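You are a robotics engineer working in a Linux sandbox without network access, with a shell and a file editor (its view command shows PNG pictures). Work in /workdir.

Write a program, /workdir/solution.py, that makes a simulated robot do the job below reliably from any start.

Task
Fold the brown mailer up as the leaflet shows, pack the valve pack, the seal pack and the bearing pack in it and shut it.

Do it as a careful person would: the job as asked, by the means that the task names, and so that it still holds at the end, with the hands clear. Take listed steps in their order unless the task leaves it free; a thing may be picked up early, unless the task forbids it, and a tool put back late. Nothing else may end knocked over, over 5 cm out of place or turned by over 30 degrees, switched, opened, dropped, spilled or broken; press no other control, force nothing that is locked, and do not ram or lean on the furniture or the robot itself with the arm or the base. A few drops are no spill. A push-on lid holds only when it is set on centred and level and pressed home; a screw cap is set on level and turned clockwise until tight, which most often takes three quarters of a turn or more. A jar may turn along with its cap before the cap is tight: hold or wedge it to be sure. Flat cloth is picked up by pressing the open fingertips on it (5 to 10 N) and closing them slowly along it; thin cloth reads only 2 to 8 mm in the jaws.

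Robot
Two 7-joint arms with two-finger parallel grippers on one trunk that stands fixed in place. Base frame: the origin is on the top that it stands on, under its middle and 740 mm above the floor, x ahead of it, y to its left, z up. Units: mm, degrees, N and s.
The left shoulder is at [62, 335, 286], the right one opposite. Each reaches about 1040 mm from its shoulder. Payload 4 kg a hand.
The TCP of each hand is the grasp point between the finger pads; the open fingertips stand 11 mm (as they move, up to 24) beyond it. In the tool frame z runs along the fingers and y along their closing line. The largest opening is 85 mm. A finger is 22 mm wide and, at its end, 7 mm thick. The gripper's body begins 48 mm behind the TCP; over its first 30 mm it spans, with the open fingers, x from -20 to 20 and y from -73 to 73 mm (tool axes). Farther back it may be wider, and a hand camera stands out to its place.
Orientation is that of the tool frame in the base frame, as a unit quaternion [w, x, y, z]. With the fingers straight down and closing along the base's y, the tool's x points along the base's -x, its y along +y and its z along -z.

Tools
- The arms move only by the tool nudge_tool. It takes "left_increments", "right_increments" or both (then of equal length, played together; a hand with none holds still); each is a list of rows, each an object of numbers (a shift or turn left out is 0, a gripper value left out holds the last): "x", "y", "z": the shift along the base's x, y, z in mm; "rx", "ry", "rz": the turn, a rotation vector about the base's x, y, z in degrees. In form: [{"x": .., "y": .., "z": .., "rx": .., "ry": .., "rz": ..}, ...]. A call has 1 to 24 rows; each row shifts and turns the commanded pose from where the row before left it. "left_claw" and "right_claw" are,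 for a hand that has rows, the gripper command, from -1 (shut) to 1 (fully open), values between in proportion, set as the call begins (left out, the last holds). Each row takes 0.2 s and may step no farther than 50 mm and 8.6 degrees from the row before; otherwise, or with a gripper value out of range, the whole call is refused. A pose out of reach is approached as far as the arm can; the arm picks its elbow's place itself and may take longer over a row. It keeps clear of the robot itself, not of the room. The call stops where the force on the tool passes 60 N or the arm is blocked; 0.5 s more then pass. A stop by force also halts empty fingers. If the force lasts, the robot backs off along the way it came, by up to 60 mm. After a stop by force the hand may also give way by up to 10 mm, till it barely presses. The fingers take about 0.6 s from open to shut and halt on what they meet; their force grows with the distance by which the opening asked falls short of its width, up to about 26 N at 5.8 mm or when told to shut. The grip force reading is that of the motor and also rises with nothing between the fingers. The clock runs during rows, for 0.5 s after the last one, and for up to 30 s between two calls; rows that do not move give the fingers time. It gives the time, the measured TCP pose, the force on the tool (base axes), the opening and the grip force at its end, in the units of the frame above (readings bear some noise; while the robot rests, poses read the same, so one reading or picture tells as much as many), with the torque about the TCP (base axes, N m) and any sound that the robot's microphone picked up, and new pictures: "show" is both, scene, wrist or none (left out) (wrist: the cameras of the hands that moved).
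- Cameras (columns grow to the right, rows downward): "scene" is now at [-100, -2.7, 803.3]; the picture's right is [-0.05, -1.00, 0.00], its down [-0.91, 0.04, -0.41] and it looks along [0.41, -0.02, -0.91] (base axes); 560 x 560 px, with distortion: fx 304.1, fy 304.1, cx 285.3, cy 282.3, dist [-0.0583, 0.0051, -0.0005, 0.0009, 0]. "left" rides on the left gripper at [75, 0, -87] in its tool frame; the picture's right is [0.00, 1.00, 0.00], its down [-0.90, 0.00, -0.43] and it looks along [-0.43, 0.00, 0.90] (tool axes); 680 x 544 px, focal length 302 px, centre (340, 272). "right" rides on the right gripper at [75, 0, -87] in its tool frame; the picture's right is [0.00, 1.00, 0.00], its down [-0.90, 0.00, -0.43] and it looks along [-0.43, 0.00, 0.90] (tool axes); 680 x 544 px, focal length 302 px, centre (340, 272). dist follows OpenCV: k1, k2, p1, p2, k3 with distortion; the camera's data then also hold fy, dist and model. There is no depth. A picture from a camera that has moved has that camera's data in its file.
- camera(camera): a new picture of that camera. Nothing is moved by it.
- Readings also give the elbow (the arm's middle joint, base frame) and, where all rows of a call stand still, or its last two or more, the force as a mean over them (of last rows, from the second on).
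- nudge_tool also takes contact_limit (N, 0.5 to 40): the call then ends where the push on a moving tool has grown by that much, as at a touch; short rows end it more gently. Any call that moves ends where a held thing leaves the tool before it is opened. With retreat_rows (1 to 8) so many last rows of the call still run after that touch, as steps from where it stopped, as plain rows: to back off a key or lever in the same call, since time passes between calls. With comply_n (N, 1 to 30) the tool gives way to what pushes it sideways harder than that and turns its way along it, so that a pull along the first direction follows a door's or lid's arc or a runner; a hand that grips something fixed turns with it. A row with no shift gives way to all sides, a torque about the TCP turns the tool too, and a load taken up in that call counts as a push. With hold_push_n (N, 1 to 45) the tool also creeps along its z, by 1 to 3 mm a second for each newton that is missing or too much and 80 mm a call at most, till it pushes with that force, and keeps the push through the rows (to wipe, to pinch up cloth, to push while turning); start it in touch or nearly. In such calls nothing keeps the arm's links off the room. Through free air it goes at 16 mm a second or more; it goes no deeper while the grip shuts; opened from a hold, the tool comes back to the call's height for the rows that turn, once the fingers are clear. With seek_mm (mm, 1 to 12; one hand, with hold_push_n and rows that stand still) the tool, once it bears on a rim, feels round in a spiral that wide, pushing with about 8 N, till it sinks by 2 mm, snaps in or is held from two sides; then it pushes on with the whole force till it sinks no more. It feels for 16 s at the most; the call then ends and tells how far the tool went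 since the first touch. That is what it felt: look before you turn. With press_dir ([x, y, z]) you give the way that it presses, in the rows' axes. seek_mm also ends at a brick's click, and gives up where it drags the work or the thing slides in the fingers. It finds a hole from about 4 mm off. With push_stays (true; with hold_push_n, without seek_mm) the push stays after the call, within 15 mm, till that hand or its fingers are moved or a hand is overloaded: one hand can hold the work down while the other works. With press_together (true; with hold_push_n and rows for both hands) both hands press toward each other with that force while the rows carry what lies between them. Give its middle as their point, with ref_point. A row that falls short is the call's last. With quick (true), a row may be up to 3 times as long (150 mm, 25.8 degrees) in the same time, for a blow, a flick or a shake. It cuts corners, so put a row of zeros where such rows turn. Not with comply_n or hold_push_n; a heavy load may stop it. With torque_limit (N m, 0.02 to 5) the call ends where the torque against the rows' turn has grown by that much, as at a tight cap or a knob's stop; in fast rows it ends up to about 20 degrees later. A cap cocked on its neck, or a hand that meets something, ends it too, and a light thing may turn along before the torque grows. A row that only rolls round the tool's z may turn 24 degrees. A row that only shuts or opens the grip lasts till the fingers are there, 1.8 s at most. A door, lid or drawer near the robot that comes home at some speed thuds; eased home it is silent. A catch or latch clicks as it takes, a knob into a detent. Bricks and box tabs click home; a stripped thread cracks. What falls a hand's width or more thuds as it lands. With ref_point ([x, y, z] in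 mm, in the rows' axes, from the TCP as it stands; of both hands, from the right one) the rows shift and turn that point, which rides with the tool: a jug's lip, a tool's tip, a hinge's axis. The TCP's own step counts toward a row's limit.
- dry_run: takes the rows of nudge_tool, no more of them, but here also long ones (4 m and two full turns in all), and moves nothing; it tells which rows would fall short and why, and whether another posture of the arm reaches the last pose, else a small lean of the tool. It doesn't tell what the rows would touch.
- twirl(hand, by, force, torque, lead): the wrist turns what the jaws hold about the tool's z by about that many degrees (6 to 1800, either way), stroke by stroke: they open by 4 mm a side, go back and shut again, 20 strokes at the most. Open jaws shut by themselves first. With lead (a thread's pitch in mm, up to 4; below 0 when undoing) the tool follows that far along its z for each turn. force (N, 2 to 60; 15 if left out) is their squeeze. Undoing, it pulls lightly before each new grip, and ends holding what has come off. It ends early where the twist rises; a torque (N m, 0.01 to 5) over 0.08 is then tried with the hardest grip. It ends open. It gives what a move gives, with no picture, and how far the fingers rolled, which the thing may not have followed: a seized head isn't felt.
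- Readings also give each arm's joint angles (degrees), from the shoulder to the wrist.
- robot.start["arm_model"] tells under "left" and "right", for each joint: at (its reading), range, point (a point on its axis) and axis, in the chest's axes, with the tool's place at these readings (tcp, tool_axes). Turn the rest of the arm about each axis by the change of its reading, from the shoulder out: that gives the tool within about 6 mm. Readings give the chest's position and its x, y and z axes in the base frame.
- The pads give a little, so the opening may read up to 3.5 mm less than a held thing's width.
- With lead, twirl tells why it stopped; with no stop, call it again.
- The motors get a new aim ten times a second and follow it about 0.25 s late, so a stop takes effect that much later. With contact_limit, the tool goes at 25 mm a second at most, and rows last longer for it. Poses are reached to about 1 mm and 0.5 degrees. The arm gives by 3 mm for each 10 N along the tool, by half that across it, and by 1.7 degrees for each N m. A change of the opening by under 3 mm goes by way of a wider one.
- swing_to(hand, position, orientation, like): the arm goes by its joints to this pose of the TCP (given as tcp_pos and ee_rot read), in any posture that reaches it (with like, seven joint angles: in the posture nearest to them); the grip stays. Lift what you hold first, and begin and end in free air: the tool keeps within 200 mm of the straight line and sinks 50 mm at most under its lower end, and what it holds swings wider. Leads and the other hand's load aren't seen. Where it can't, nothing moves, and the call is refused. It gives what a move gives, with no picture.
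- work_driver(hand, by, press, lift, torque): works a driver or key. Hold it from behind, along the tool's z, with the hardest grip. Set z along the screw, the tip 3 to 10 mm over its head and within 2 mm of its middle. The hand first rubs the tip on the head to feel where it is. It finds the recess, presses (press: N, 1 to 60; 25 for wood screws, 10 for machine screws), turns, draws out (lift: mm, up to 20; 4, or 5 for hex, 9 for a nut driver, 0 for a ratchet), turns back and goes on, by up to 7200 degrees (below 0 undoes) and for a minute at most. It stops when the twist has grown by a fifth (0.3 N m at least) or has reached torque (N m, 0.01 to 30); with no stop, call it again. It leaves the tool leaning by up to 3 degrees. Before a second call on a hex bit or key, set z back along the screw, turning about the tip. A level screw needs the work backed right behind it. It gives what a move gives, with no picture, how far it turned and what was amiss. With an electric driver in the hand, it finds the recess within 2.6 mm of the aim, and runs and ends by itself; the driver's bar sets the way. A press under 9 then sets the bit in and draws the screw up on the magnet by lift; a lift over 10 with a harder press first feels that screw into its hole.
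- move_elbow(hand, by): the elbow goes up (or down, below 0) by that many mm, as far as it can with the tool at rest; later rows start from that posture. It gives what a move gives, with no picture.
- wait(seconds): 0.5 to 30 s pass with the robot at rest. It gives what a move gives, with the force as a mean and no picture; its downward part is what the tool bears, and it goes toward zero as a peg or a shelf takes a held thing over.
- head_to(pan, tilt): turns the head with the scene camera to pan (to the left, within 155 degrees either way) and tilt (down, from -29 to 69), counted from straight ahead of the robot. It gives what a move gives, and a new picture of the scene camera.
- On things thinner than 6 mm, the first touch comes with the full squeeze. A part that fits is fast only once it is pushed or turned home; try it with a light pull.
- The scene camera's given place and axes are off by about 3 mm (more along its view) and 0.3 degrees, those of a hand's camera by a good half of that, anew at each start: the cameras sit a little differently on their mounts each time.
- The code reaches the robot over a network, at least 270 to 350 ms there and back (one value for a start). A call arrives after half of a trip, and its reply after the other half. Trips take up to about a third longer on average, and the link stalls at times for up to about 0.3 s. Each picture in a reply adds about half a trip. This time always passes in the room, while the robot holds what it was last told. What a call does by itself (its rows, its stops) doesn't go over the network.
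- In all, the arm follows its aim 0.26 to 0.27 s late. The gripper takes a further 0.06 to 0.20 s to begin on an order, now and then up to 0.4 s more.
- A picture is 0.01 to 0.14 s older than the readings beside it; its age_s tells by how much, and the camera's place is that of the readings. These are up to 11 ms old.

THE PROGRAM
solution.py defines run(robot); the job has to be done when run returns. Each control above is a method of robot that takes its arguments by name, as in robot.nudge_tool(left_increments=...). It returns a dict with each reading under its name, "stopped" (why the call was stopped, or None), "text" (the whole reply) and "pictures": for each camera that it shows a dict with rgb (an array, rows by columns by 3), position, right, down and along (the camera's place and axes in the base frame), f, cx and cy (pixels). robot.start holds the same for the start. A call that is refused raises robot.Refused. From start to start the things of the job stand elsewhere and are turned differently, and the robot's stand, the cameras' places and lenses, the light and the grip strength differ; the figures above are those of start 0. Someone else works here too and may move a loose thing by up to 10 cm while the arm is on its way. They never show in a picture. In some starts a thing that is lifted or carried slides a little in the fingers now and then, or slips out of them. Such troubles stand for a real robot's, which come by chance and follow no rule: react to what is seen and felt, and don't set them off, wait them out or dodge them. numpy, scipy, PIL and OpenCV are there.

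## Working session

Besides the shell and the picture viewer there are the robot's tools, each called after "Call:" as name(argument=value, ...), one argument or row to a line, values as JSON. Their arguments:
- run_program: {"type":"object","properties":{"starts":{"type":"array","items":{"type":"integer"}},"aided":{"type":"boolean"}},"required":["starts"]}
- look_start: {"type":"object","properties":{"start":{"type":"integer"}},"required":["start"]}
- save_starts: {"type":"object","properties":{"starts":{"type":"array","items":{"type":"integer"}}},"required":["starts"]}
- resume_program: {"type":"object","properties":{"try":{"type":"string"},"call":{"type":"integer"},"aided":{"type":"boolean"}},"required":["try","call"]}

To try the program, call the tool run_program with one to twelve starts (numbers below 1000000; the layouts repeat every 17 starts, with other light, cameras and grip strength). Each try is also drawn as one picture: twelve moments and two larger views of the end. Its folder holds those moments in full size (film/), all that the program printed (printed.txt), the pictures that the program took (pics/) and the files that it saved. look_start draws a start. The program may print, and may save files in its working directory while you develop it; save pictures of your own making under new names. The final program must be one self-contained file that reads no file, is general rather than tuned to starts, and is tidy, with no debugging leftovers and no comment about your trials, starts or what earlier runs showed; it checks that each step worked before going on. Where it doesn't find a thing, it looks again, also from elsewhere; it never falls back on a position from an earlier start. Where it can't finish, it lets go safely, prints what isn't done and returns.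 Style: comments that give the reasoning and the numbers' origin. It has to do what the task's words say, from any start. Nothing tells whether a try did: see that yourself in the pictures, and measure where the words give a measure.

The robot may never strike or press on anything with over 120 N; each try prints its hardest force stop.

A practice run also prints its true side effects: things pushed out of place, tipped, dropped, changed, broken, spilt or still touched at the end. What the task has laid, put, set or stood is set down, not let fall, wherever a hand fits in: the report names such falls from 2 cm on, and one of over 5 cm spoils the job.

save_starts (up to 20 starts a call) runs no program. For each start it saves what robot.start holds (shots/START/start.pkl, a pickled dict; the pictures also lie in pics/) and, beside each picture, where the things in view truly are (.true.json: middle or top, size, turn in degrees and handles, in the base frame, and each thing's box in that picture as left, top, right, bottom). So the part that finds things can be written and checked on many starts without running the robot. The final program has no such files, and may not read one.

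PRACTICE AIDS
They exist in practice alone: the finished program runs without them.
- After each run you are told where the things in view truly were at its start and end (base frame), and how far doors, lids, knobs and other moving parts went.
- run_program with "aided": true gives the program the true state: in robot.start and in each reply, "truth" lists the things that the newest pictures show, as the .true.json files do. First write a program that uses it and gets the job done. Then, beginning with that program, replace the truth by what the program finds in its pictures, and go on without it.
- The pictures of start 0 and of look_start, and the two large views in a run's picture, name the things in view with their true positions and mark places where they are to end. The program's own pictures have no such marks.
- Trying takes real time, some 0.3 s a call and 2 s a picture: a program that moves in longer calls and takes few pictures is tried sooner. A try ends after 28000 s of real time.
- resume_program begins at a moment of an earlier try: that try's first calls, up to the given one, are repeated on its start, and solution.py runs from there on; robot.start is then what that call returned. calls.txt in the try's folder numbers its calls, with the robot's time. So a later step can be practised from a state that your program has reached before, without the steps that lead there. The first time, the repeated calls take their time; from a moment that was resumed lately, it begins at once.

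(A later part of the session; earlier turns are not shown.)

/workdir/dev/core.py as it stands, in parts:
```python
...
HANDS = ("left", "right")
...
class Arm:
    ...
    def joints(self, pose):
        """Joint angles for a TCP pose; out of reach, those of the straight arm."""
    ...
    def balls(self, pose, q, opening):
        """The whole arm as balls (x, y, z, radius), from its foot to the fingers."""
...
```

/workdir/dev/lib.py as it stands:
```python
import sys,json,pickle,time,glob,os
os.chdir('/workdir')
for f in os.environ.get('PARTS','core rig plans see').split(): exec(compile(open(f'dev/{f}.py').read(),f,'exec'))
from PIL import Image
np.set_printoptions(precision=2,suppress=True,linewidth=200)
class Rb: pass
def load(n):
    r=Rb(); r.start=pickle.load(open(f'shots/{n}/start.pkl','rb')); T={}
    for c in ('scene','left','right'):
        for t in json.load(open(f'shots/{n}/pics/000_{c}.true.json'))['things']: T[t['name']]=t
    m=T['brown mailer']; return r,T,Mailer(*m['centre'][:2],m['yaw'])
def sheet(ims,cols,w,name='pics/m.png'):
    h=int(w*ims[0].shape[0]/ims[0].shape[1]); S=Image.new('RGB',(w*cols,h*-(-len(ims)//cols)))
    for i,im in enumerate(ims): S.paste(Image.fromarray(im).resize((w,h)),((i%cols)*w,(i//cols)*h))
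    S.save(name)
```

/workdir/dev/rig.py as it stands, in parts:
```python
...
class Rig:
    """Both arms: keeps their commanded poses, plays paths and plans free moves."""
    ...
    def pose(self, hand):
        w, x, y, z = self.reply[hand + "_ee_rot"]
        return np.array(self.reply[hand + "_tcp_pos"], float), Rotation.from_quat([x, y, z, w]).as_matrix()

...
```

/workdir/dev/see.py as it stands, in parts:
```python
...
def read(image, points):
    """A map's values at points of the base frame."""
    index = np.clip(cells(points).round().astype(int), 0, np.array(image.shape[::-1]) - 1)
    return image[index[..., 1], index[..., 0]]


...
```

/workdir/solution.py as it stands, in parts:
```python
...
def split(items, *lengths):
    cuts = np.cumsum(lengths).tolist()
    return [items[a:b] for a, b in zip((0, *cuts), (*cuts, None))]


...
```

```bash
cd /workdir/runs; cut -c1-230 048_start12/log.txt
```

```text
    [7 25s] l[ 304. -142.  320.] F[-0.9 -0.7  0.5] w85.4 r[-216.   -2.  319.] F[-0.1 -0.3 -0.4] w85.3
  valve pack [ 280. -393.  101.] (85, 40, 20) true [ 279. -392.   10.  102.]
  seal pack [ 173. -311.  112.] (60, 45, 17) true [ 171. -310.    9.  112.]
  bearing pack [ 72. 184.  95.] (75, 35, 17) true [ 71. 183.   9.  96.]
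places [266. -61. 105.] [345   0  90] [390.  -0.  90.] cpu 28
  look[12 58s] (266,-61,105) shift 1 edges 505 stray 0.031 n1 cpu 0.5  | err 1.3
prise front [12 58s]
    [13 67s] r[  37. -146.   15.] F[ 0.8 -0.7 -0.1] w0.1 l[31. 53. 16.] F[ 0.7  0.3 -0.3] w0.0
  way[13 67s] 17 right lean(-15,-0,-v)@[  37. -148.   15.] hold lean(-0,12,+u)@[30. 52.  6.]
  look[16 69s] (266,-62,105) shift 1 edges 276 stray 0.022 n1 cpu 0.5  | err 1.2
    [17 72s] l[30. 50.  6.] F[ 0.7 -0.8  0.7] w0.0
    [18 74s] l[29. 51.  3.] F[ 9.7  0.7 38.9] w0.0
  look[21 75s] (266,-62,105) shift 0 edges 275 stray 0.021 n1 cpu 0.5  | err 1.1
    [22 78s] r[  37. -147.    3.] F[-0.2 -0.4  0.1] w0.1
    [23 80s] r[  38. -140.    3.] F[-0.3 -1.  -0.4] w0.1 stopped in row 7 (right hand): the force on the tool changed by as much as was asked; the commanded pose now l
    [24 82s] r[  38. -140.    4.] F[  0.2 -10.7  -0.8] w0.1
    [25 85s] r[ 38. -53.  57.] F[-0.7 -0.  -0.1] w0.1
    [26 86s] r[ 37. -74.  71.] F[ 0.   0.8 -0.5] w0.1
  look[29 88s] (266,-62,105) shift 1 edges 308 stray 0.021 n2 cpu 1.0 front=-0 | err 1.6
prise front [29 88s]
    [30 93s] r[  38. -147.   15.] F[-0.8  0.  -0.5] w0.1
  way[30 93s] 33 right lean(-15,-0,-v)@[  37. -148.   15.] hold lean(-0,12,+u)@[30. 52.  6.]
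  look[33 95s] (266,-62,105) shift 0 edges 280 stray 0.022 n1 cpu 0.5  | err 1.6
    [34 98s] r[  37. -148.    4.] F[ 0.3 -0.8  0.2] w0.1
    [35 100s] r[  37. -140.    3.] F[ 0.5 -0.4  0.3] w0.1 stopped in row 7 (right hand): the force on the tool changed by as much as was asked; the commanded pose now l
    [36 102s] r[  37. -140.    3.] F[ 1.2 -9.4  0.1] w0.1
    [37 105s] r[ 37. -53.  56.] F[-0.1  0.5 -0.3] w0.1
    [38 106s] r[ 37. -75.  69.] F[ 0.2 -0.9 -0.3] w0.1
  look[41 108s] (266,-62,105) shift 0 edges 306 stray 0.021 n2 cpu 1.1 front=14 | err 1.5
prise front [41 108s]
    [42 114s] r[  38. -147.   14.] F[ 0.2 -1.   0.4] w0.1
  way[42 114s] 33 right lean(-15,-0,-v)@[  37. -148.   15.] hold lean(-0,12,+u)@[30. 52.  6.]
  look[45 115s] (266,-63,105) shift 0 edges 271 stray 0.023 n1 cpu 0.5  | err 0.7
    [46 118s] r[  37. -146.    2.] F[ 0.1 -0.3  0.1] w0.1
    [47 119s] r[  37. -138.    4.] F[-0.3 -6.4  0.5] w0.1
    [48 123s] r[ 36. -57.  59.] F[ 0.1 -3.1 -0.6] w0.1
    [49 124s] r[ 37. -75.  72.] F[ 0.  -0.7 -0.1] w0.1
  look[52 126s] (266,-63,105) shift 0 edges 277 stray 0.022 n1 cpu 0.7 front=55 | err 0.6
haul [52 126s]
    [53 129s] l[32. 53. 10.] F[-0.1 -0.4 -0.4] w0.0
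    [55 136s] r[-31. -82.  90.] F[-0.2 -0.1 -0.4] w71.8 l[ 305. -142.  307.] F[ 0.8 -0.   1.2] w0.0
  look[58 138s] (266,-62,105) shift 0 edges 358 stray 0.027 n1 cpu 0.5  | err 1.0
    [59 141s] r[-29. -73.  39.] F[-0.2 -0.1  0. ] w71.8
    [60 143s] r[-28. -70.  37.] F[ 1.2  3.1 16. ] w3.2
drag [60 143s]
    [61 145s] r[-29. -71.  34.] F[-0.8  1.6  5.3] w2.7
  tip 21 right lean(-0,-10,+u)@[-30. -72.  31.] hold lean(-0,22,+u)@[ 45. 150.   7.]
tip_floor [61 145s]
  look[64 146s] (391,-0,91) shift 3 edges 228 stray 0.025 n1 cpu 0.7 front=84 | err 4.6 tilt 6
    [65 154s] l[ 45. 151.  17.] F[-0.1  0.   1. ] w0.0
  look[68 155s] (393,-1,90) shift 5 edges 119 stray 0.013 n1 cpu 0.5  | err 4.9 tilt 5
    [69 158s] l[ 44. 149.   8.] F[0.2 0.1 0.7] w0.0
    [70 160s] l[ 45. 150.   3.] F[ 2.2  1.5 19.5] w0.0
    [71 164s] r[-29.  94. 169.] F[-6.9  1.1 24.9] w2.7
    [72 165s] r[-29.  94. 169.] F[-5.  -0.3 17.8] w3.3
    [73 169s] l[ 45. 151.  14.] F[ 0.  -0.2 -0.4] w0.0
    [76 182s] l[268.  72. 306.] F[ 0.3  0.2 -0.2] w0.0
    [77 188s] r[-27. 180. 119.] F[-1.8  4.7 12.6] w2.9
    [78 191s] r[-27. -69.  33.] F[-0.6  1.2  6.6] w3.2
  look[81 192s] (393,-0,90) shift 1 edges 379 stray 0.035 n1 cpu 0.9 back=63 lid=4 | err 4.2 tilt 6 lid:4/-0
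    [82 196s] l[270.  70. 306.] F[ 0.4 -0.3  0.3] w0.0
drag [82 196s]
    [83 197s] r[-28. -76.  36.] F[ 0.8 -4.4 10.2] w2.8
    [84 201s] r[-27. -57.  34.] F[-0.4 -0.3  9.7] w2.8
    [85 203s] r[-29. -79.  34.] F[-1.6 -0.9 11.3] w3.1
    [86 204s] r[-27. -97.  76.] F[0.  0.3 0.3] w37.9
  look[89 206s] (344,-2,91) shift 3 edges 282 stray 0.032 n1 cpu 0.7 front=60 back=51 lid=18 | err 1.6 back:51/62 lid:18/-1 OVERRIDE
overfold [89 206s]
    [90 216s] r[ -32. -122.   35.] F[-0.2 -0.9  0.2] w0.2 l[75. 15. 15.] F[ 0.3 -0.2  1.1] w0.0
  way[90 216s] 24 right lean(-0,-24,-v)@[ -35. -122.   35.] hold lean(-0,-0,+v)@[75. 15.  4.]
  look[93 217s] (344,-2,90) shift 2 edges 269 stray 0.023 n1 cpu 0.5 back=62 lid=-1 | err 1.7
    [94 220s] l[75. 15.  5.] F[-0.5  0.1  0.3] w0.0
    [95 222s] l[75. 14.  2.] F[ 5.6  4.6 38. ] w0.0
  look[98 223s] (344,-2,90) shift 0 edges 259 stray 0.036 n1 cpu 0.5  | err 1.6
    [99 230s] r[-36. -36.  37.] F[-0.5 -4.8  3.4] w0.2
    [100 231s] r[ -37. -116.   45.] F[-0.9  0.2  0.3] w0.2
  look[103 233s] (345,-2,90) shift 1 edges 276 stray 0.066 n2 cpu 1.7 front=76 | err 2.4
fold_ear be+ [103 233s]
  approach failed: the arms find no way to work together 26 136 []
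  !! Trouble the arms find no way to work together [103 233s]
    [104 239s] l[77. 16. 11.] F[-0.5  0.5  0.3] w0.0
    [105 243s] l[270.  20. 307.] F[-0.3 -0.2 -0.4] w0.0 r[-269.   25.  307.] F[ 1.1 -0.8 -0.5] w0.2
```

```bash
cd /workdir/runs; cut -c1-230 048_start16/log.txt | head -40
```

```text
    [6 21s] l[ 489. -263.  321.] F[ 1.3 -0.9  0.2] w85.3 r[-15. -74. 319.] F[ 0.9 -0.7 -0.4] w85.1
  valve pack [ 201. -693.   47.] (85, 40, 20) true [ 200. -694.   10.   46.]
  seal pack [  30. -635.   76.] (60, 45, 17) true [  29. -637.    9.   75.]
  bearing pack [255.  50.  77.] (75, 35, 17) true [257.  51.   9.  77.]
places [ 248. -281.  110.] [345   0  90] [390.  -0.  90.] cpu 28
carry bearing pack spare_places [8 21s]
    [9 55s] l[ 309. -122.   93.] F[-0.1  0.4 -0.5] w61.3 r[-14. -75. 319.] F[-0.6 -0.1 -0.7] w85.1
  search [12 57s] 3 bearing pack [254.  47.  77.] (75, 35, 17) true [257.  51.   9.  77.]
  grasp left (35,) lean(-0,-0,-u)@[0. 0. 5.] to [-196.  108.    0.]
    [13 59s] l[ 306. -121.   39.] F[-0.  -0.9 -0.4] w61.3
    [14 61s] l[ 306. -122.   11.] F[ 0.  -0.8  1. ] w61.3
    [15 63s] l[ 306. -122.    6.] F[-0.2 -0.2  0.4] w34.7
    [16 65s] l[ 306. -121.   91.] F[-0.  -0.3 -0.7] w34.7
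    [18 74s] l[521. 279.  90.] F[ 0.  -0.5 -0.2] w34.7
    [19 76s] l[519. 279.  73.] F[ 0.2 -0.4 -1.8] w34.7
    [20 80s] l[519. 280.   6.] F[ 0.9 -0.5  1.3] w34.7 stopped in row 15 (left hand): the force on the tool changed by as much as was asked; the commanded pose now l
    [21 82s] l[518. 284.  93.] F[-1.   0.6 -0.2] w45.0
  look[24 83s] (247,-284,110) shift 3 edges 400 stray 0.035 n1 cpu 0.5  | err 3.4
prise front [24 83s]
    [27 104s] r[-71.  35.  19.] F[ 0.  -0.4  0.2] w0.1 l[ -73. -148.   15.] F[0.1 0.5 0.6] w0.0
  way[27 104s] 5 left lean(15,-0,-v)@[ -72. -148.   15.] hold lean(-22,-0,+v)@[-70.  35.   7.]
  look[30 105s] (248,-283,110) shift 2 edges 261 stray 0.023 n1 cpu 0.5  | err 1.9
    [31 108s] r[-70.  35.   6.] F[-0.5  0.7  0.8] w0.1
    [32 110s] r[-70.  35.   3.] F[-1.5  0.8 37.3] w0.1
  look[35 111s] (248,-283,110) shift 0 edges 237 stray 0.021 n1 cpu 0.6  | err 2.0
    [36 114s] l[ -73. -146.    4.] F[-0.5 -0.3  0.3] w0.0
    [37 116s] l[ -71. -142.    4.] F[ 0.8 -1.3  0.6] w0.0 stopped in row 6 (left hand): the force on the tool changed by as much as was asked; the commanded pose now li
    [38 118s] l[ -72. -141.    1.] F[-2.9 -7.2 -0.5] w0.0
    [39 122s] l[-72. -54.  56.] F[ 0.8 -0.5 -0.1] w0.0
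    [40 123s] l[-73. -77.  71.] F[-0.3 -0.6  0.8] w0.0
  look[43 124s] (249,-282,110) shift 1 edges 224 stray 0.015 n2 cpu 1.1 front=-0 | err 1.5
prise front [43 124s]
    [44 129s] l[ -72. -146.   16.] F[-0.4 -0.3 -0.1] w0.0
  way[44 129s] 21 left lean(15,-0,-v)@[ -72. -148.   15.] hold lean(-22,-0,+v)@[-70.  35.   7.]
  look[47 130s] (248,-282,110) shift 0 edges 238 stray 0.020 n1 cpu 0.5  | err 1.7
    [48 133s] l[ -73. -148.    3.] F[0.4 0.2 0. ] w0.0
    [49 136s] l[ -71. -141.    2.] F[ 0.4 -1.6  0.2] w0.0 stopped in row 8 (left hand): the force on the tool changed by as much as was asked; the commanded pose now li
    [50 137s] l[ -72. -141.    1.] F[-0.9 -7.7  0.4] w0.0
    [51 141s] l[-71. -54.  57.] F[ 0.2 -0.9 -0.4] w0.0
    [52 142s] l[-72. -75.  70.] F[-0.2 -0.6 -0.5] w0.0
```

```bash
cd /workdir/runs; cut -c1-200 048_start4/log.txt | sed -n '4,200p' | grep -v "^    \[.*F\[ *-\?[01]\.[0-9]* *-\?[01]\.[0-9]* *-\?[01]\.[0-9]* *\] w[0-9.]*$" | sed 's/the force on the tool changed by as much as was asked.*//' 
```

```text
  bearing pack [213. 424.  67.] (75, 35, 17) true [ 213.  423.    9. -112.]
places [188.  92. 100.] [345   0  90] [390.  -0.  90.] cpu 29
  look[13 62s] (188,93,100) shift 1 edges 333 stray 0.039 n1 cpu 0.5  | err 1.6
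prise front [13 62s]
  way[14 72s] 10 left lean(-0,-0,-v)@[ -30. -148.   13.] hold lean(-0,12,+u)@[-30.  35.   6.]
  look[17 73s] (187,93,100) shift 1 edges 235 stray 0.040 n1 cpu 0.5  | err 0.8
    [19 78s] r[-30.  35.   3.] F[-6.4  3.5 38.2] w0.0
  look[22 79s] (187,93,100) shift 0 edges 230 stray 0.033 n1 cpu 0.5  | err 0.8
    [24 84s] l[ -30. -141.    1.] F[-0.3  0.1 -0.1] w0.0 stopped in row 7 (left hand): 
    [25 86s] l[ -30. -140.    0.] F[  1.5 -13.5   0.3] w0.0
    [26 89s] l[-30. -55.  54.] F[-0.3 -3.7 -0.3] w0.0
  look[30 92s] (187,93,100) shift 1 edges 243 stray 0.031 n1 cpu 0.7 front=57 | err 0.6
haul [30 92s]
  look[35 99s] (187,94,100) shift 1 edges 388 stray 0.037 n1 cpu 0.5  | err 1.2
    [37 104s] r[-29. -72.  35.] F[1.5 1.3 8.1] w3.0
drag [37 104s]
  tip 20 right lean(-0,-10,+u)@[-30. -72.  31.] hold lean(-0,22,+v)@[ 45. 150.   8.]
tip_floor [38 108s]
  look[41 110s] (392,-0,90) shift 2 edges 285 stray 0.031 n1 cpu 0.8 front=81 | err 1.5 tilt 3
  look[46 123s] (394,1,90) shift 4 edges 124 stray 0.016 n1 cpu 0.5 front=87 | err 4.0 tilt 3 front:87/82
    [48 128s] l[ 45. 150.   7.] F[ 1.4  1.5 19.7] w0.0
    [49 131s] r[-32.  94. 166.] F[-6.8  1.2 18.7] w3.0
    [50 132s] r[-32.  94. 166.] F[-5.7  0.6 15.9] w3.0
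    [54 150s] r[-28. 182. 118.] F[-1.9  3.6 12. ] w3.1
    [55 153s] r[-30. -70.  31.] F[-1.   0.4  3.1] w2.8
  look[58 154s] (392,-1,90) shift 4 edges 659 stray 0.026 n1 cpu 1.0 back=63 lid=-1 | err 3.7 front:86/82
drag [59 158s]
    [60 159s] r[-30. -73.  32.] F[-0.1 -1.4  3.9] w2.8
    [61 163s] r[-30. -56.  31.] F[-1.  -1.3  4.7] w3.2
    [62 165s] r[-31. -78.  30.] F[-1.2 -0.9  2.7] w2.6
  look[66 168s] (345,-1,90) shift 2 edges 741 stray 0.021 n1 cpu 0.7 front=63 | err 2.5
overfold [66 168s]
  way[67 177s] 22 left lean(-0,-10,-v)@[  70. -123.   36.] hold lean(-0,-0,+u)@[-75.  30.   4.]
  look[70 178s] (344,-2,90) shift 1 edges 544 stray 0.020 n1 cpu 0.6  | err 1.6
    [72 183s] r[-75.  29.   2.] F[-5.5  6.6 38.4] w0.0
  look[75 184s] (344,-1,90) shift 0 edges 512 stray 0.020 n1 cpu 0.6  | err 0.8
    [76 191s] l[ 68. -36.  40.] F[ 0.8 -5.5  0.9] w0.0
  look[80 194s] (344,-1,90) shift 0 edges 538 stray 0.020 n1 cpu 0.8 front=79 | err 1.1
fold_ear be+ [80 194s]
  way[82 204s] 22 left lean(26,-22,-v)@[161. 121.  18.] hold lean(-0,-0,-v)@[-70. -10.   4.]
  look[85 205s] (344,-0,91) shift 2 edges 574 stray 0.022 n1 cpu 0.5  | err 2.7
    [87 210s] r[-71. -11.   3.] F[-5.3  7.4 38. ] w0.0
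  look[90 211s] (345,-1,91) shift 1 edges 566 stray 0.024 n1 cpu 0.6  | err 3.2
  look[95 219s] (345,-0,90) shift 1 edges 589 stray 0.029 n1 cpu 0.9 be+=80~14 | err 2.3
fold_ear fe+ [95 219s]
  way[96 227s] 41 left lean(12,-0,-v)@[164. -97.  32.] hold lean(-0,-0,-v)@[-70. -10.   4.]
  look[99 229s] (345,0,90) shift 1 edges 625 stray 0.044 n1 cpu 0.8 be+=78~14 | err 2.9
  look[104 236s] (346,0,90) shift 1 edges 618 stray 0.033 n1 cpu 1.0 front=73 back=66 fe+=80~15 be+=78~14 | err 2.2 fe+:80/76
fold_ear be- [104 236s]
  way[107 250s] 22 right lean(-38,-19,-u)@[-161.  121.   18.] hold lean(-0,-0,-v)@[ 45. -10.   4.]
  look[110 251s] (346,1,90) shift 1 edges 565 stray 0.037 n1 cpu 0.9 fe+=82~15 be+=76~14 | err 3.2 fe+:82/76
    [112 256s] l[ 45. -10.   2.] F[ 6.   7.1 37.2] w0.0
  look[115 258s] (347,1,90) shift 1 edges 547 stray 0.026 n1 cpu 1.0 fe+=82~15 be+=75~14 | err 3.3 fe+:82/76
  look[120 266s] (346,3,90) shift 2 edges 314 stray 0.030 n1 cpu 1.3 fe+=82~15 be+=74~14 be-=81~15 | err 4.5 fe+:82/76 be+:74/79
fold_ear fe- [120 266s]
  way[121 275s] 41 right lean(-12,-0,-u)@[-164. -101.   30.] hold lean(-0,-0,-v)@[ 45. -10.   4.]
  look[124 276s] (347,-1,90) shift 4 edges 326 stray 0.039 n1 cpu 1.3 fe+=82~15 be+=72~15 be-=83~15 | err 2.4 fe+:82/76 be-:83/79 be+:72/79
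  look[129 285s] (347,-1,90) shift 1 edges 313 stray 0.038 n1 cpu 1.5 fe+=82~15 be+=72~15 fe-=80~15 be-=86~14 | err 2.2 fe+:82/76 be-:86/79 be+:72/79
prise i+ [129 285s]
  way[132 297s] 24 left lean(-0,-15,+u)@[257.   7.  15.] hold lean(-0,-0,-v)@[-45. -10.   4.]
  look[135 298s] (347,-1,90) shift 1 edges 273 stray 0.060 n1 cpu 1.4 fe+=80~3 be+=71~15 fe-=82~15 be-=86~15 | err 2.3 fe-:82/78 fe+:80/76 be-:86/79 be+:71/79
    [137 304s] r[-45. -11.   2.] F[-7.1  5.7 37.7] w0.0
  look[140 305s] (347,-1,90) shift 0 edges 313 stray 0.053 n1 cpu 1.2 be+=70~15 fe-=82~15 be-=86~15 | err 2.4 fe-:82/78 fe+:80/76 be-:86/79 be+:70/79
    [142 311s] l[249.   7.   4.] F[ 0.5 -0.2  0.2] w0.0 stopped in row 7 (left hand): 
    [143 313s] l[249.   7.   2.] F[15.2  1.2  0.4] w0.0
    [144 316s] l[164.   7.  59.] F[-1.   0.9  6.1] w0.0
  look[148 319s] (347,-0,90) shift 0 edges 366 stray 0.052 n1 cpu 1.4 be+=71~15 i+=54 fe-=82~15 be-=86~15 | err 2.3 fe-:82/78 fe+:79/76 be-:86/79 be+:71/79
bend outer_lifting 1 [148 319s]
  way[150 328s] 19 left lean(36,0,-v)@[224.   0.  64.] hold lean(-22,-0,-u)@[-45.  20.   8.]
  look[153 330s] (348,0,90) shift 1 edges 459 stray 0.033 n1 cpu 1.3 fe+=77~3 be+=72~15 fe-=77~3 be-=89~14 | err 2.9 be-:89/79 OVERRIDE
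    [155 336s] r[-45.  21.   7.] F[-5.4  3.9 37.8] w0.0
  look[158 337s] (348,0,90) shift 3 edges 375 stray 0.031 n1 cpu 0.9 lid=3 be+=73~15 be-=82~14 | err 3.1
    [160 342s] l[195.  -0.  26.] F[-0.9 -2.   2.1] w2.6
    [161 347s] l[ 91.   1. 100.] F[3.6 2.1 5. ] w2.6
    [162 348s] l[148.   0.  84.] F[2.1 2.6 2. ] w2.6
  look[166 351s] (348,0,90) shift 0 edges 279 stray 0.051 n2 cpu 1.7 lid=-2 be+=76~15 o+=45 i+=52 be-=107~13 | err 3.2 be-:107/79 OVERRIDE
prise i- [166 351s]
  way[168 360s] 24 right lean(-0,-15,-u)@[-257.    7.   15.] hold lean(-0,-0,-v)@[ 45. -10.   4.]
  look[171 361s] (348,0,90) shift 4 edges 217 stray 0.045 n1 cpu 0.9 be+=79~15 fe-=80~3 be-=79~14 | err 2.8
    [173 366s] l[ 45. -10.   3.] F[ 6.2  7.3 38.1] w0.2
  look[176 368s] (348,1,90) shift 1 edges 215 stray 0.040 n1 cpu 1.0 be+=79~15 be-=79~14 | err 3.8
    [178 373s] r[-252.    7.    4.] F[-0.5 -0.2  0. ] w0.0 stopped in row 5 (right hand): 
    [179 375s] r[-252.    7.    1.] F[-16.9  -0.3   2.3] w0.0
  look[184 381s] (349,0,90) shift 2 edges 386 stray 0.037 n1 cpu 1.2 fe+=77~7 be+=82~15 be-=79~15 i-=51 | err 3.1
bend outer_lifting -1 [184 381s]
  way[186 391s] 19 right lean(-39,0,-v)@[-227.    0.   62.] hold lean(12,-0,+u)@[ 70. -10.   6.]
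  look[189 392s] (348,-1,90) shift 2 edges 413 stray 0.024 n1 cpu 1.2 lid=3 fe+=76~7 be+=86~14 be-=80~15 | err 2.3 be+:86/79
    [191 398s] l[ 70. -10.   5.] F[ 3.4  6.5 37.9] w0.2
  look[194 399s] (348,-1,90) shift 1 edges 391 stray 0.030 n1 cpu 1.2 fe+=76~8 be+=90~14 be-=80~15 | err 2.0 fe-:81/78 be+:90/79 OVERRIDE
    [197 411s] r[-100.   -1.   99.] F[-2.5 -0.8 -4.2] w3.1 right hand out of reach, approached as far as the arm can: row 12 (row 12: the arm would m
  !! Slip a pose was out of reach [197 411s]
  look[201 416s] (350,-1,90) shift 3 edges 250 stray 0.039 n1 cpu 1.5 lid=6~3 fe+=76~9 be+=81~14 be-=84 o-=45 i-=54 | err 1.8 i-:54/51 be-:84/79
roll 1 [201 416s]
  way[203 427s] 25 left lean(45,-8,-v)@[209.  -8.  77.] hold lean(-0,-0,-u)@[-89.   0.  48.]
  look[206 429s] (349,-0,90) shift 2 edges 398 stray 0.052 n1 cpu 1.1 lid=2 fe+=77~4 be+=84~14 | err 2.7 be-:84/79 be+:84/79
    [207 433s] r[-113.    3.   66.] F[-0.3  0.4  5.8] w73.4
    [208 434s] r[-105.    1.   62.] F[ 0.2 -0.1  3.9] w59.7
    [209 436s] r[-95.   0.  56.] F[ 0.3 -0.4  4.9] w45.8
    [210 438s] r[-90.  -1.  52.] F[-1.  -0.4  6.7] w38.0
    [211 440s] r[-89.  -1.  51.] F[0.3 0.7 9. ] w39.1
  look[214 442s] (349,0,90) shift 0 edges 454 stray 0.080 n2 cpu 1.8 front=93 back=92 lid=-2 be+=75~3 o+=38 fe-=111~7 be-=112~7 | err 3.0 fe-:111/105 be-:112/104
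    [215 447s] l[95. -8. 56.] F[ 2.2 -0.3  3.1] w44.7
    [216 449s] l[89. 13. 28.] F[ 0.3 -2.1  3.1] w44.4
    [217 451s] l[94. 15. 23.] F[-0.7 -0.3  3.2] w28.9
    [218 452s] l[98. 15. 21.] F[-4.4  1.4  1. ] w19.8
    [219 454s] l[102.  14.  19.] F[-5.2  0.6  8.7] w10.9
    [220 456s] l[103.  14.  16.] F[ 2.2  6.4 43.3] w9.7
    [221 458s] l[103.  13.  14.] F[ 2.9  6.1 44.1] w9.7
    [222 461s] l[103.   5.  11.] F[-0.  -3.3 41.8] w11.1
    [223 464s] l[103.   5.  10.] F[ 1.1 -1.8 44.4] w9.5 heard: click, click
  look[227 466s] (348,0,91) shift 2 edges 290 stray 0.091 n2 cpu 1.3 fe+=90 be+=90 o+=90 t+=90 i+=90 fe-=90~3 be-=90~3 | err 2.6 fe-:90/101 t+:90/85 i+:90/94 be-:90/103 OVERRIDE
roll -1 [227 466s]
    [230 483s] r[-205.  -11.   84.] F[ 0.2  0.1 -2. ] w43.7 l[73. -6.  7.] F[-1.2 -0.4  0.2] w0.2 stopped in row 8 (right hand): the arm was blocked (upper arm on something outside); the commanded pos
  approach failed: an arm was stopped on its way 6 33 [(29, 'right'), (28, 'right'), (28, 'right'), (27, 'right'), (26, 'right'), (25, 'right')]
  !! Slip an arm was stopped on its way [230 483s]
  look[233 485s] (347,-1,90) shift 2 edges 261 stray 0.048 n1 cpu 0.5 t+=85 i+=94 fe-=101~5 be-=103~5 | err 1.9 fe-:101/88 i-:54/51 OVERRIDE
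roll -1 [233 485s]
    [234 490s] r[-199.   -4.   80.] F[0.7 0.2 0. ] w43.7 l[71. -9. 14.] F[-0.1  1.1 -0.7] w0.2 stopped in row 1 (right hand): the arm was blocked (upper arm on something outside); the commanded pose i
  approach failed: an arm was stopped on its way 6 33 [(29, 'right'), (28, 'right'), (28, 'right'), (27, 'right'), (26, 'right'), (25, 'right')]
  !! Slip an arm was stopped on its way [234 490s]
  look[237 491s] (347,-1,90) shift 2 edges 245 stray 0.049 n1 cpu 0.6 fe-=88~6 | err 1.8 i-:54/51
roll -1 [237 491s]
  way[238 496s] 29 right lean(-45,-8,-v)@[-209.   -8.   77.] hold lean(-0,-0,+u)@[ 70. -10.   4.]
  look[241 497s] (347,-1,90) shift 0 edges 238 stray 0.050 n1 cpu 0.5  | err 1.7 i-:55/51
    [243 502s] l[71. -9.  2.] F[ 5.   6.  38.1] w0.2
  look[246 504s] (347,-1,90) shift 0 edges 231 stray 0.045 n1 cpu 1.1 fe-=88~8 be-=103~8 | err 2.4 i-:55/51
    [247 508s] r[-96.  -8.  57.] F[-4.1 -1.4  3.7] w44.9
    [248 511s] r[-92.  12.  28.] F[-5.3 -3.9  4.7] w45.4
    [249 512s] r[-97.  13.  23.] F[-1.7 -2.5  2.9] w31.6
    [250 514s] r[-102.   13.   20.] F[ 1.4 -3.5  3.3] w20.4
    [251 515s] r[-106.   13.   18.] F[-1.2 -1.5  4. ] w10.1
    [252 518s] r[-107.   13.   14.] F[-7.8  1.1 41.9] w9.7 heard: click, click
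  look[256 521s] (347,-2,90) shift 2 edges 160 stray 0.033 n1 cpu 0.6 lid=2~4 be-=90 o-=91 t-=90 i-=90 | err 1.2 i-:90/100 t-:90/80 lid:2/-1 OVERRIDE
```

View /workdir/runs/048_start4/film.png

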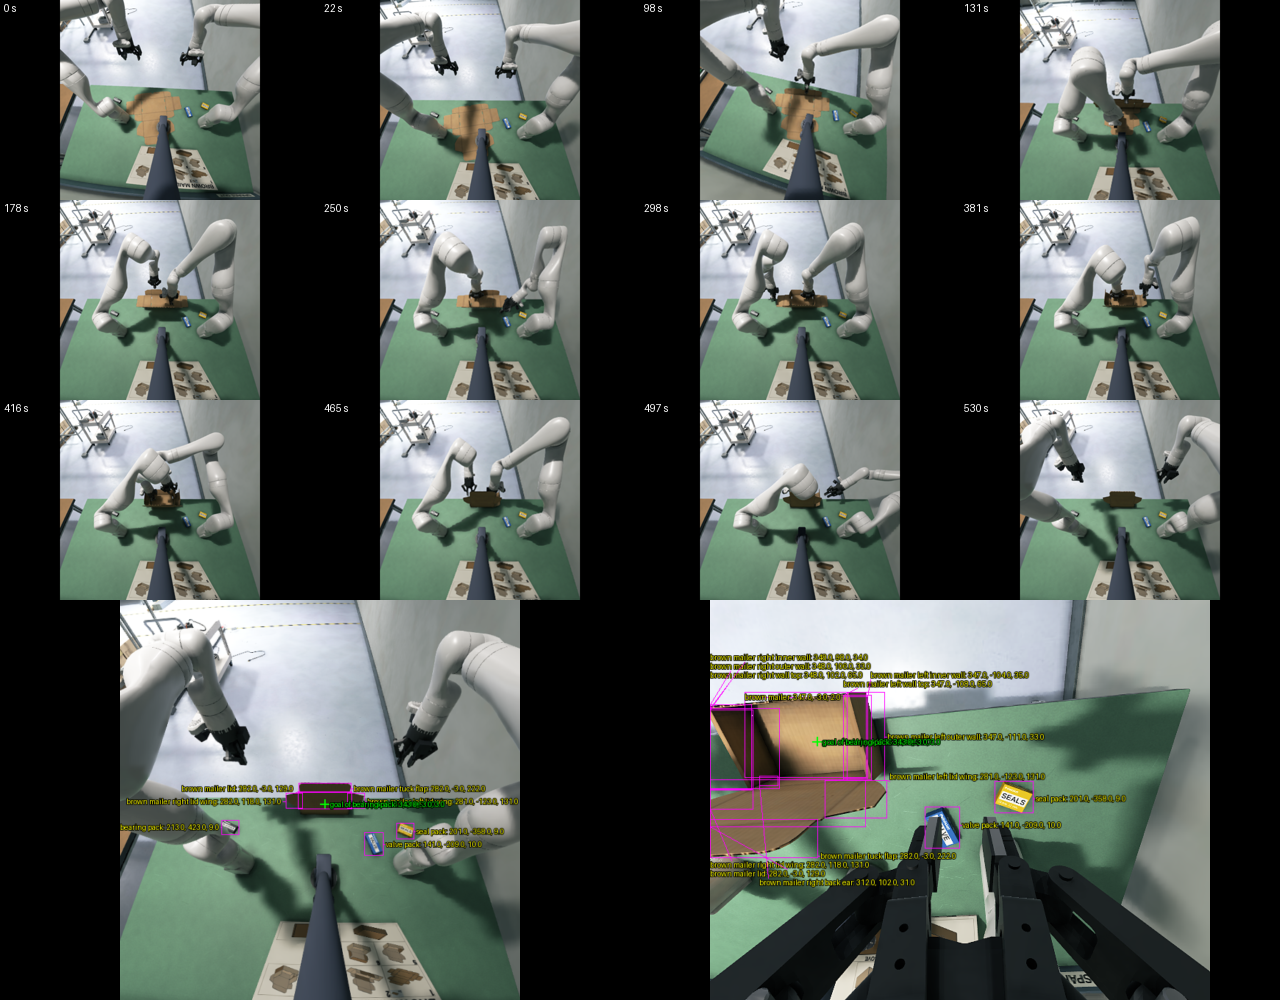

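```bash
cd /workdir; cat > dev/rl.py <<'EOF'
exec(open('/workdir/dev/lib2.py').read())
def load_run(d):
    L=pickle.load(open(f'runs/{d}/log.pkl','rb')); r=Rb(); r.start=L['start']; return L,Rig(r)
def texts(L,*calls):
    for c,n,k,x in L['replies']:
        if c in calls: print(c,n,{a:(len(b) if isinstance(b,list) else b) for a,b in k.items()},x['stopped'],'\n',x['text'][:420])
EOF
cat > dev/q1.py <<'EOF'
exec(open('/workdir/dev/rl.py').read())
for d in sys.argv[1:]:
  L,rig=load_run(d); last={}
  for c,n,k,x in L['replies']:
    if n=='camera': continue
    rig.reply=x
    for h in HANDS:
        p=rig.pose(h); q=rig.arms[h].joints(p); e=rig.arms[h].balls(p,q,0)[13,:3]; dv=np.linalg.norm(e-x[h+'_elbow'])
        if abs(dv-last.get(h,0))>45: last[h]=dv; print(d[-2:],c,h,round(dv),np.round(x[h+'_elbow']),np.round(x[h+'_joint angles']),q.round())
EOF
python3 dev/q1.py 048_start4 048_start10 048_start12 | cut -c1-200; python3 -c "
exec(open('dev/rl.py').read()); L,r=load_run('048_start4'); texts(L,197,230)"
```

```text
t4 1 right 90 [ 207. -362.  678.] [ -9.  21. -45.  96.  16.  69. 140.] [ 24.  16.  -0.  98.  -0.  67. 156.]
t4 2 right 6 [ 168. -288.  689.] [ 23.  16.  -1.  97.   0.  67. 156.] [ 24.  16.  -0.  97.   0.  67. 156.]
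t4 32 right 90 [ 276. -158.  602.] [ 39.  42. -29.  93.  13.  56.  29.] [57. 38. -0. 94. -9. 55. 48.]
t4 61 right 43 [ 168. -108.  625.] [ 66.  36.  17. 122.  37.  12.   1.] [ 54.  35.  -0. 121.  62.  20. -22.]
t4 67 left 83 [285. 111. 560.] [ 46.  48.  29.  88. -29.  61.  -7.] [ 29.  46.   0.  87.  -6.  56. -26.]
t4 131 left 163 [220. 138. 625.] [ 52.  35.  60. 118. -32.  63. -64.] [ 11.  25.   0. 117.  -4.  53. -99.]
t4 150 left 50 [294. 353. 632.] [ -4.  34.  18. 135. -63.  51.  78.] [-18.  33.   0. 134. -57.  42.  71.]
t4 161 left 188 [ 84.  10. 556.] [ 88.  49.  60.  99. -22.  69. -23.] [ 53.  37.   0.  98.  16.  67. -62.]
t4 172 left 142 [159.  45. 581.] [ 72.  45.  43. 114. -48.  40.   1.] [ 44.  39.   0. 113.  -0.  28. -44.]
t4 186 left 201 [167.  37. 569.] [ 72.  47.  58. 125. -74.  52. -53.] [ 32.  34.   0. 123. -32.  19. -92.]
t4 198 right 276 [ 410. -265.  512.] [  12.   58.  -79.   96.   55.   99. -101.] [ 52.  31.  -0.  97.  14.  69. -59.]
t4 203 left 124 [354. 298. 582.] [  8.  44.  37. 124. -61.  76.  79.] [-18.  40.   0. 123. -49.  55.  64.]
t4 203 right 160 [ 311. -332.  626.] [   2.   37.  -51.  119.   43.   44. -170.] [  38.   26.   -0.  120.    1.   33. -128.]
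t4 229 left 217 [126.  18. 562.] [ 79.  48.  63. 118. -60.  54. -70.] [  39.   33.    0.  116.   -5.   29. -122.]
t4 229 right 228 [ 328. -482.  573.] [-28.  48. -72.  97.  12.  72. -75.] [ 12.  27.  -0.  98. -28.  79. -32.]
t4 230 right 353 [ 250. -685.  405.] [-60.  74. -78. 119.  36.  48. -28.] [-16.  40.  -0. 120. -46.  58.  58.]
t4 247 right 303 [ 342. -594.  449.] [-42.  68. -66. 126.  35.  22. -34.] [  0.  42.  -0. 127. -70.  49.  69.]
t4 248 right 250 [ 437. -452.  437.] [-16.  70. -60.  97.  24.  63. -39.] [ 16.  51.  -0.  98. -30.  66.  12.]
t4 251 right 200 [ 443. -351.  466.] [ -2.  66. -51.  90.  25.  73. -54.] [ 26.  52.  -0.  91. -15.  70. -16.]
t4 258 left 114 [ 18. 225. 694.] [121.  15. 127. 109. -12.  81. -77.] [ 13.  -5.  -0. 107.  -0.  78. -99.]
t4 258 right 79 [  20. -259.  700.] [-67. -10. -65. 106. -10.  79.  -1.] [ 12.  -4.   0. 108.  -1.  77. -17.]
10 19 left 89 [342. 272. 593.] [ 13.  43.  31.  97. -16.  76.  19.] [-6. 40.  0. 96.  0. 74.  0.]
10 23 left 42 [166. 207. 675.] [ 51.  22.  23. 126. -20.  48.  -9.] [ 34.  22.   0. 126. -10.  46. -21.]
10 38 right 114 [ 310. -261.  617.] [ 17.  38. -35. 109.  60.  43. -27.] [ 41.  33.  -0. 110.  32.  29.  -4.]
10 55 right 53 [ 202. -300.  682.] [  15.   20.  -22.  132.  -15.   36. -138.] [  33.   18.   -0.  133.  -26.   38. -126.]
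10 60 right 102 [ 328. -298.  609.] [   9.   40.  -27.  135.  -39.    8. -146.] [  29.   36.   -0.  136.  -74.   23. -110.]
10 71 right 54 [ 263. -180.  619.] [  38.   37.  -15.  126.  -52.   15. -150.] [  49.   36.   -0.  127.  -66.   23. -137.]
10 91 right 160 [ 361. -221.  558.] [ 21.  50. -49.  86.  29.  66.  11.] [48. 40. -0. 87. -9. 61. 42.]
10 102 left 92 [ -3.  93. 627.] [106.  36.  32. 134.  83.   2. -52.] [ 83.  33.   0. 133.  90.  20. -58.]
10 107 left 159 [-74.  67. 588.] [118.  44.  46. 136.  74. -13. -40.] [ 86.  36.   0. 135. 102.  18. -66.]
10 109 right 106 [ 213. -259.  671.] [ 28.  24. -47. 108.  28.  60. -28.] [ 63.  17.  -0. 110.   8.  54.  -8.]
10 113 left 29 [ 32. 366. 703.] [-108.    7. -124.  106.    6.   78.  -77.] [ 13.  -5.  -0. 107.  -0.  78. -73.]
10 115 right 153 [ 366. -339.  574.] [ -1.  48. -44. 104.  30.  48.   5.] [ 27.  38.  -0. 105. -13.  44.  43.]
10 121 right 35 [ 230. -156.  630.] [ 47.  36. -10. 121.  68.  25. -27.] [ 54.  35.  -0. 121.  61.  20. -21.]
10 122 right 162 [ 428. -280.  485.] [  9.  62. -48.  76.  28.  74.  35.] [ 32.  52.  -0.  77. -12.  70.  65.]
10 127 left 110 [302. 122. 564.] [-142.  -48. -148.   93.  -46.   61.   15.] [ 21.  45.   0.  94. -23.  48.  -6.]
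10 142 left 186 [380. 182. 517.] [-158.  -56. -136.  139.  -67.   71.   79.] [ -6.  47.   0. 140. -63.  39.  63.]
10 142 right 52 [ 279. -191.  617.] [ 33.  38. -14. 113.  18.  30. -60.] [ 44.  37.  -0. 114.  -0.  29. -44.]
10 166 left 69 [ 44. 405. 700.] [ -91.   11. -113.  106.   10.   78.  -12.] [ 14.  -5.  -0. 108.   0.  78.  -1.]
10 166 right 1 [  24. -338.  704.] [  4.  -5.  -8. 107.  -1.  78. -42.] [ 13.  -5.   0. 107.   0.  78. -43.]
12 13 left 87 [193.  97. 609.] [ 62.  40. -24. 114.  48.  39. 134.] [ 79.  37.   0. 115.  25.  31. 154.]
12 13 right 103 [ 346. -247.  582.] [ 17.  45. -29. 106.  14.  27. -34.] [ 36.  41.  -0. 107. -29.  30.   4.]
12 54 left 1 [ 57. 332. 707.] [ 14.  -0. -10. 106.   2.  74. 113.] [ 25.  -0.  -0. 106.   2.  74. 112.]
12 54 right 173 [ 351. -311.  590.] [  5.  44. -52. 104.  33.  59.  34.] [ 38.  32.  -0. 105.  -5.  51.  70.]
12 65 left 109 [209. 113. 617.] [ 57.  39. -31. 134.  82.  41. 111.] [ 80.  34.   0. 136.  74.  23. 118.]
12 71 right 108 [ 216. -285.  671.] [ 19.  23. -50. 111.  30.  55.   6.] [ 57.  16.  -0. 112.   8.  49.  28.]
12 75 left 43 [  4. 309. 703.] [-24.  -8. -40. 102. -12.  87. 113.] [ 24.  -7.  -0. 103.  -7.  86. 104.]
12 84 right 10 [ 210. -140.  633.] [ 52.  35.  -2. 121.  62.  21. -22.] [ 54.  35.  -0. 121.  61.  20. -21.]
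12 85 right 152 [ 426. -274.  493.] [ 10.  62. -45.  76.  25.  73.  37.] [ 32.  53.  -0.  77. -12.  70.  64.]
12 90 left 135 [324. 258. 602.] [ 17.  42. -38. 119.  46.  35.  92.] [ 44.  35.   0. 120.   0.  25. 136.]
12 90 right 68 [ 403. -220.  499.] [ 19.  60. -21.  66.   5.  77. -35.] [ 29.  57.  -0.  66. -12.  78. -24.]
12 105 left 30 [ 14. 310. 704.] [-32.  -6. -40. 106.  -4.  78. 107.] [ 13.  -6.  -0. 107.  -0.  78. 100.]
12 105 right 8 [  20. -331.  707.] [ -7.  -5. -17. 107.  -2.  78. -21.] [ 12.  -5.   0. 107.  -0.  78. -24.]
197 nudge_tool {'right_increments': 15} None 
 time_s: 410.9
left_tcp_pos: [358.6, 73.2, 27.9]
left_ee_rot: [0.079, 0.7, 0.706, -0.075]
left_contact_force: [-6.5, 2.4, 36.7]
left_still pressing with: 38
left_torque: [0.25, 0.15, 0.0]
left_gripper_width: 0.2
left_gripper_force: 15.1
left_joint angles: [70.5, 48.1, 56.1, 126.0, -78.6, 50.3, -49.7]
left_elbow: [173.8, 36.6, 565.0]
right_tcp_pos: [347.9, -93.7, 121.1]
right_ee_rot: [0.185, 0.983, -0.001, -0.001]
righ
230 nudge_tool {'right_increments': 8, 'left_increments': 8, 'right_claw': 0.03529411764705892, 'left_claw': -1.0} stopped in row 8 (right hand): the arm was blocked (upper arm on something outside); the commanded pose is now the measured one 
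 time_s: 483.2
left_tcp_pos: [351.1, 71.8, 30.9]
left_ee_rot: [0.018, 0.699, 0.714, -0.014]
left_contact_force: [0.4, -1.2, 0.2]
left_torque: [0.01, 0.02, 0.02]
left_gripper_width: 0.2
left_gripper_force: 19.8
left_joint angles: [79.4, 50.3, 60.2, 120.9, -65.6, 49.6, -69.1]
left_elbow: [130.0, 12.1, 550.2]
right_tcp_pos: [365.7, -221.9, 98.8]
right_ee_rot: [-0.379, 0.921, 0.025, -0.086]
right_contact_force: [-0.1, 0.2
```

```bash
cd /workdir; python3 -c "
exec(open('dev/rl.py').read()); L,r=load_run('048_start4'); print(r.arms['left'].limits.tolist())
for c,n,k,x in L['replies']:
    if 'out of reach' in x['text']: print(c,[l for l in x['text'].split('\n') if 'reach' in l])
print(L['replies'][-5][3].keys())"; grep -l move_elbow runs/*/solution.py | head; cut -c1-200 runs/048_start10/log.txt | sed -n '4,200p' | grep -v "^    \[.*F\[ *-\?[01]\.[0-9]* *-\?[01]\.[0-9]* *-\?[01]\.[0-9]* *\] w[0-9.]*$" | sed 's/the force on the tool changed by as much as was asked.*//'; grep -h "bite" runs/0{28,29,30}*/printed.txt
```

```text
[[-175.0, 175.0], [-126.0, 126.0], [-175.0, 175.0], [2.0, 145.0], [-175.0, 175.0], [-117.0, 117.0], [-175.0, 175.0]]
197 ['right hand out of reach, approached as far as the arm can: row 12 (row 12: the arm would meet the other arm; short by 12.0 mm and 3.0 degrees)']
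dict_keys(['stopped', 'text', 'time_s', 'left_tcp_pos', 'left_ee_rot', 'left_contact_force', 'left_still pressing with', 'left_torque', 'left_gripper_width', 'left_gripper_force', 'left_joint angles', 'left_elbow', 'right_tcp_pos', 'right_ee_rot', 'right_contact_force', 'right_torque', 'right_gripper_width', 'right_gripper_force', 'right_joint angles', 'right_elbow', 'chest position', 'chest axes', 'head pan, tilt', 'hardest press of base, trunk or arm so far', 'stops so far', 'truth', 'pictures'])
  bearing pack [ 252. -449.  -16.] (75, 35, 17) true [ 254. -447.    9.  -15.]
places [ 186. -153.  275.] [345   0  90] [360. -35.  60.] cpu 33
carry valve pack spare_places [10 26s]
  search [14 63s] 3 valve pack [ 41. 185. 134.] (85, 40, 20) true [ 43. 184.  10. -47.]
  grasp left (40,) lean(-30,-0,-u)@[1. 0. 8.] to [380. 364.   0.]
    [21 80s] l[-496.  240.    7.] F[-0.4 -0.1  0. ] w40.0 stopped in row 15 (left hand): 
carry seal pack spare_places [22 82s]
  search [26 90s] 3 seal pack [243. 156.  -6.] (60, 45, 17) true [245. 156.   9. 175.]
  grasp left (45,) lean(15,-0,+u)@[-1.  0.  4.] to [508. 268.   0.]
    [29 97s] l[-303.   85.    4.] F[ 0.4 -0.6  2.2] w44.1
    [33 106s] l[-393.  357.    4.] F[-1.   0.2  0.3] w44.1 stopped in row 15 (left hand): 
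  look[37 110s] (185,-153,275) shift 0 edges 451 stray 0.032 n1 cpu 0.5  | err 0.7
swing [37 110s]
  way[40 136s] 3 right lean(-0,-18,-u)@[-112.  283.   17.] hold lean(-0,-22,-u)@[-80. 100.   7.]
  look[43 137s] (185,-153,275) shift 0 edges 221 stray 0.037 n1 cpu 0.5  | err 0.4
    [45 142s] l[-79. 100.   3.] F[-1.7 -1.   9. ] w0.1
  look[48 143s] (185,-153,275) shift 0 edges 228 stray 0.022 n1 cpu 0.5  | err 0.2
  look[53 154s] (144,-21,206) shift 275 edges 192 stray 0.017 n2 cpu 2.3  | err 1.2
swing [53 154s]
  way[56 175s] 8 left lean(-0,-0,+v)@[-215.  -81.   15.] hold lean(-0,22,+u)@[-80. 100.   7.]
  look[59 176s] (145,-21,206) shift 1 edges 256 stray 0.015 n1 cpu 0.5  | err 0.9
    [61 181s] r[-80. 100.   3.] F[0.3 0.7 7.7] w0.0
  look[64 183s] (144,-22,206) shift 0 edges 252 stray 0.015 n1 cpu 0.5  | err 1.0
  look[69 193s] (288,35,119) shift 118 edges 305 stray 0.019 n2 cpu 1.9  | err 0.8
prise front [69 193s]
  way[72 209s] 19 left lean(-0,-0,-v)@[  30. -148.   13.] hold lean(-22,-0,+v)@[30. 52.  7.]
  look[75 210s] (287,35,119) shift 1 edges 310 stray 0.025 n1 cpu 0.5  | err 1.3
    [77 215s] r[31. 51.  3.] F[-5.4  5.8 40.2] w0.0
  look[80 216s] (287,35,119) shift 0 edges 312 stray 0.024 n1 cpu 0.5  | err 1.5
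    [82 222s] l[  30. -142.    2.] F[-0.3 -1.2 -0.7] w0.1 stopped in row 7 (left hand): 
    [83 223s] l[  30. -141.    0.] F[  2.  -10.2   1.5] w0.1
    [84 227s] l[ 30. -56.  55.] F[-0.3 -2.6  1.5] w0.1
  look[88 230s] (287,35,119) shift 1 edges 339 stray 0.021 n1 cpu 0.8 front=57 | err 0.9
haul [88 230s]
  look[95 249s] (287,35,119) shift 0 edges 388 stray 0.029 n1 cpu 0.5  | err 0.9
    [97 254s] r[-29. -72.  37.] F[1.2 0.1 9.8] w3.0
drag [97 254s]
    [98 257s] r[-28. -72.  37.] F[0.6 0.4 7.3] w3.0
  tip 15 right lean(-0,-10,+u)@[-30. -72.  31.] hold lean(-0,22,-u)@[-80. 150.   7.]
tip_floor [98 257s]
  look[101 259s] (358,-34,60) shift 2 edges 405 stray 0.024 n1 cpu 0.8 front=81 | err 0.9
  look[106 269s] (359,-35,60) shift 1 edges 254 stray 0.042 n1 cpu 0.5  | err 0.5
    [108 274s] l[-79. 151.   3.] F[ 1.   3.5 19.2] w0.1
    [109 278s] r[-29.  92. 168.] F[-3.8  0.9 17.5] w3.0
    [110 279s] r[-29.  91. 168.] F[-5.3  0.4 15.9] w3.0
  route slow 5 {'left': array([323., 269., 330.])}
    [114 304s] r[-29. 176. 122.] F[ 0.7  3.8 10.4] w3.0
    [115 307s] r[-28. -74.  37.] F[-1.3  1.3 11.2] w3.0
  look[118 308s] (358,-34,60) shift 2 edges 257 stray 0.019 n1 cpu 0.7 back=61 lid=13 | err 2.2 lid:13/-0 OVERRIDE
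drag [119 311s]
    [120 313s] r[-30. -74.  37.] F[-0.6 -0.2  9.3] w3.0
    [121 317s] r[-29. -57.  35.] F[0.8 0.9 5.8] w3.2
    [122 319s] r[-31. -80.  35.] F[-0.5 -0.5 11.2] w2.7
  look[126 322s] (344,-2,90) shift 3 edges 349 stray 0.024 n1 cpu 0.8 front=60 lid=-0 | err 1.2
overfold [126 322s]
  way[127 332s] 20 left lean(14,-10,-v)@[  70. -129.   31.] hold lean(-0,-0,+u)@[-45.  30.   4.]
  look[130 333s] (344,-2,90) shift 1 edges 249 stray 0.019 n1 cpu 0.5  | err 1.8
    [132 338s] r[-45.  28.   2.] F[-8.   3.  38.2] w0.0
  look[135 339s] (344,-2,90) shift 0 edges 255 stray 0.018 n1 cpu 0.5  | err 1.7
    [136 346s] l[ 69. -37.  39.] F[ 1.3 -6.4  3. ] w0.1
  look[140 349s] (344,-2,90) shift 0 edges 269 stray 0.022 n1 cpu 0.8 front=75 | err 1.9
fold_ear be+ [140 349s]
  way[142 358s] 19 left lean(38,-19,-v)@[162. 120.  15.] hold lean(-0,-0,-v)@[-45. -10.   4.]
  look[145 360s] (344,-2,90) shift 0 edges 223 stray 0.023 n1 cpu 0.5  | err 1.9
    [147 364s] r[-45.  -9.   2.] F[-6.5  7.1 38.6] w0.0
  look[150 366s] (344,-2,90) shift 0 edges 203 stray 0.026 n1 cpu 0.5  | err 1.8
  look[155 374s] (344,-2,90) shift 1 edges 416 stray 0.026 n1 cpu 0.7 lid=4 be+=81~15 | err 1.4 back:61/65
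fold_ear fe+ [155 374s]
  way[156 382s] 40 left lean(12,-12,-v)@[164. -96.  33.] hold lean(-0,-0,-v)@[-45. -10.   4.]
  look[159 383s] (345,-1,90) shift 1 edges 481 stray 0.043 n1 cpu 0.8 be+=82~15 | err 0.9 lid:5/-0 back:61/65
  look[164 391s] (345,-1,90) shift 0 edges 444 stray 0.027 n1 cpu 1.0 fe+=80~15 be+=82~15 | err 2.8 lid:5/-0 back:61/65 fe+:80/74
fold_ear be- [164 391s]
  approach failed: the arms find no way to work together 18 112 []
  !! Trouble the arms find no way to work together [164 391s]
  bite [-17.3  -1.3   0.8]
  bite [-17.6  -1.1   1.5]
  bite [16.8 -2.7  0.9]
```

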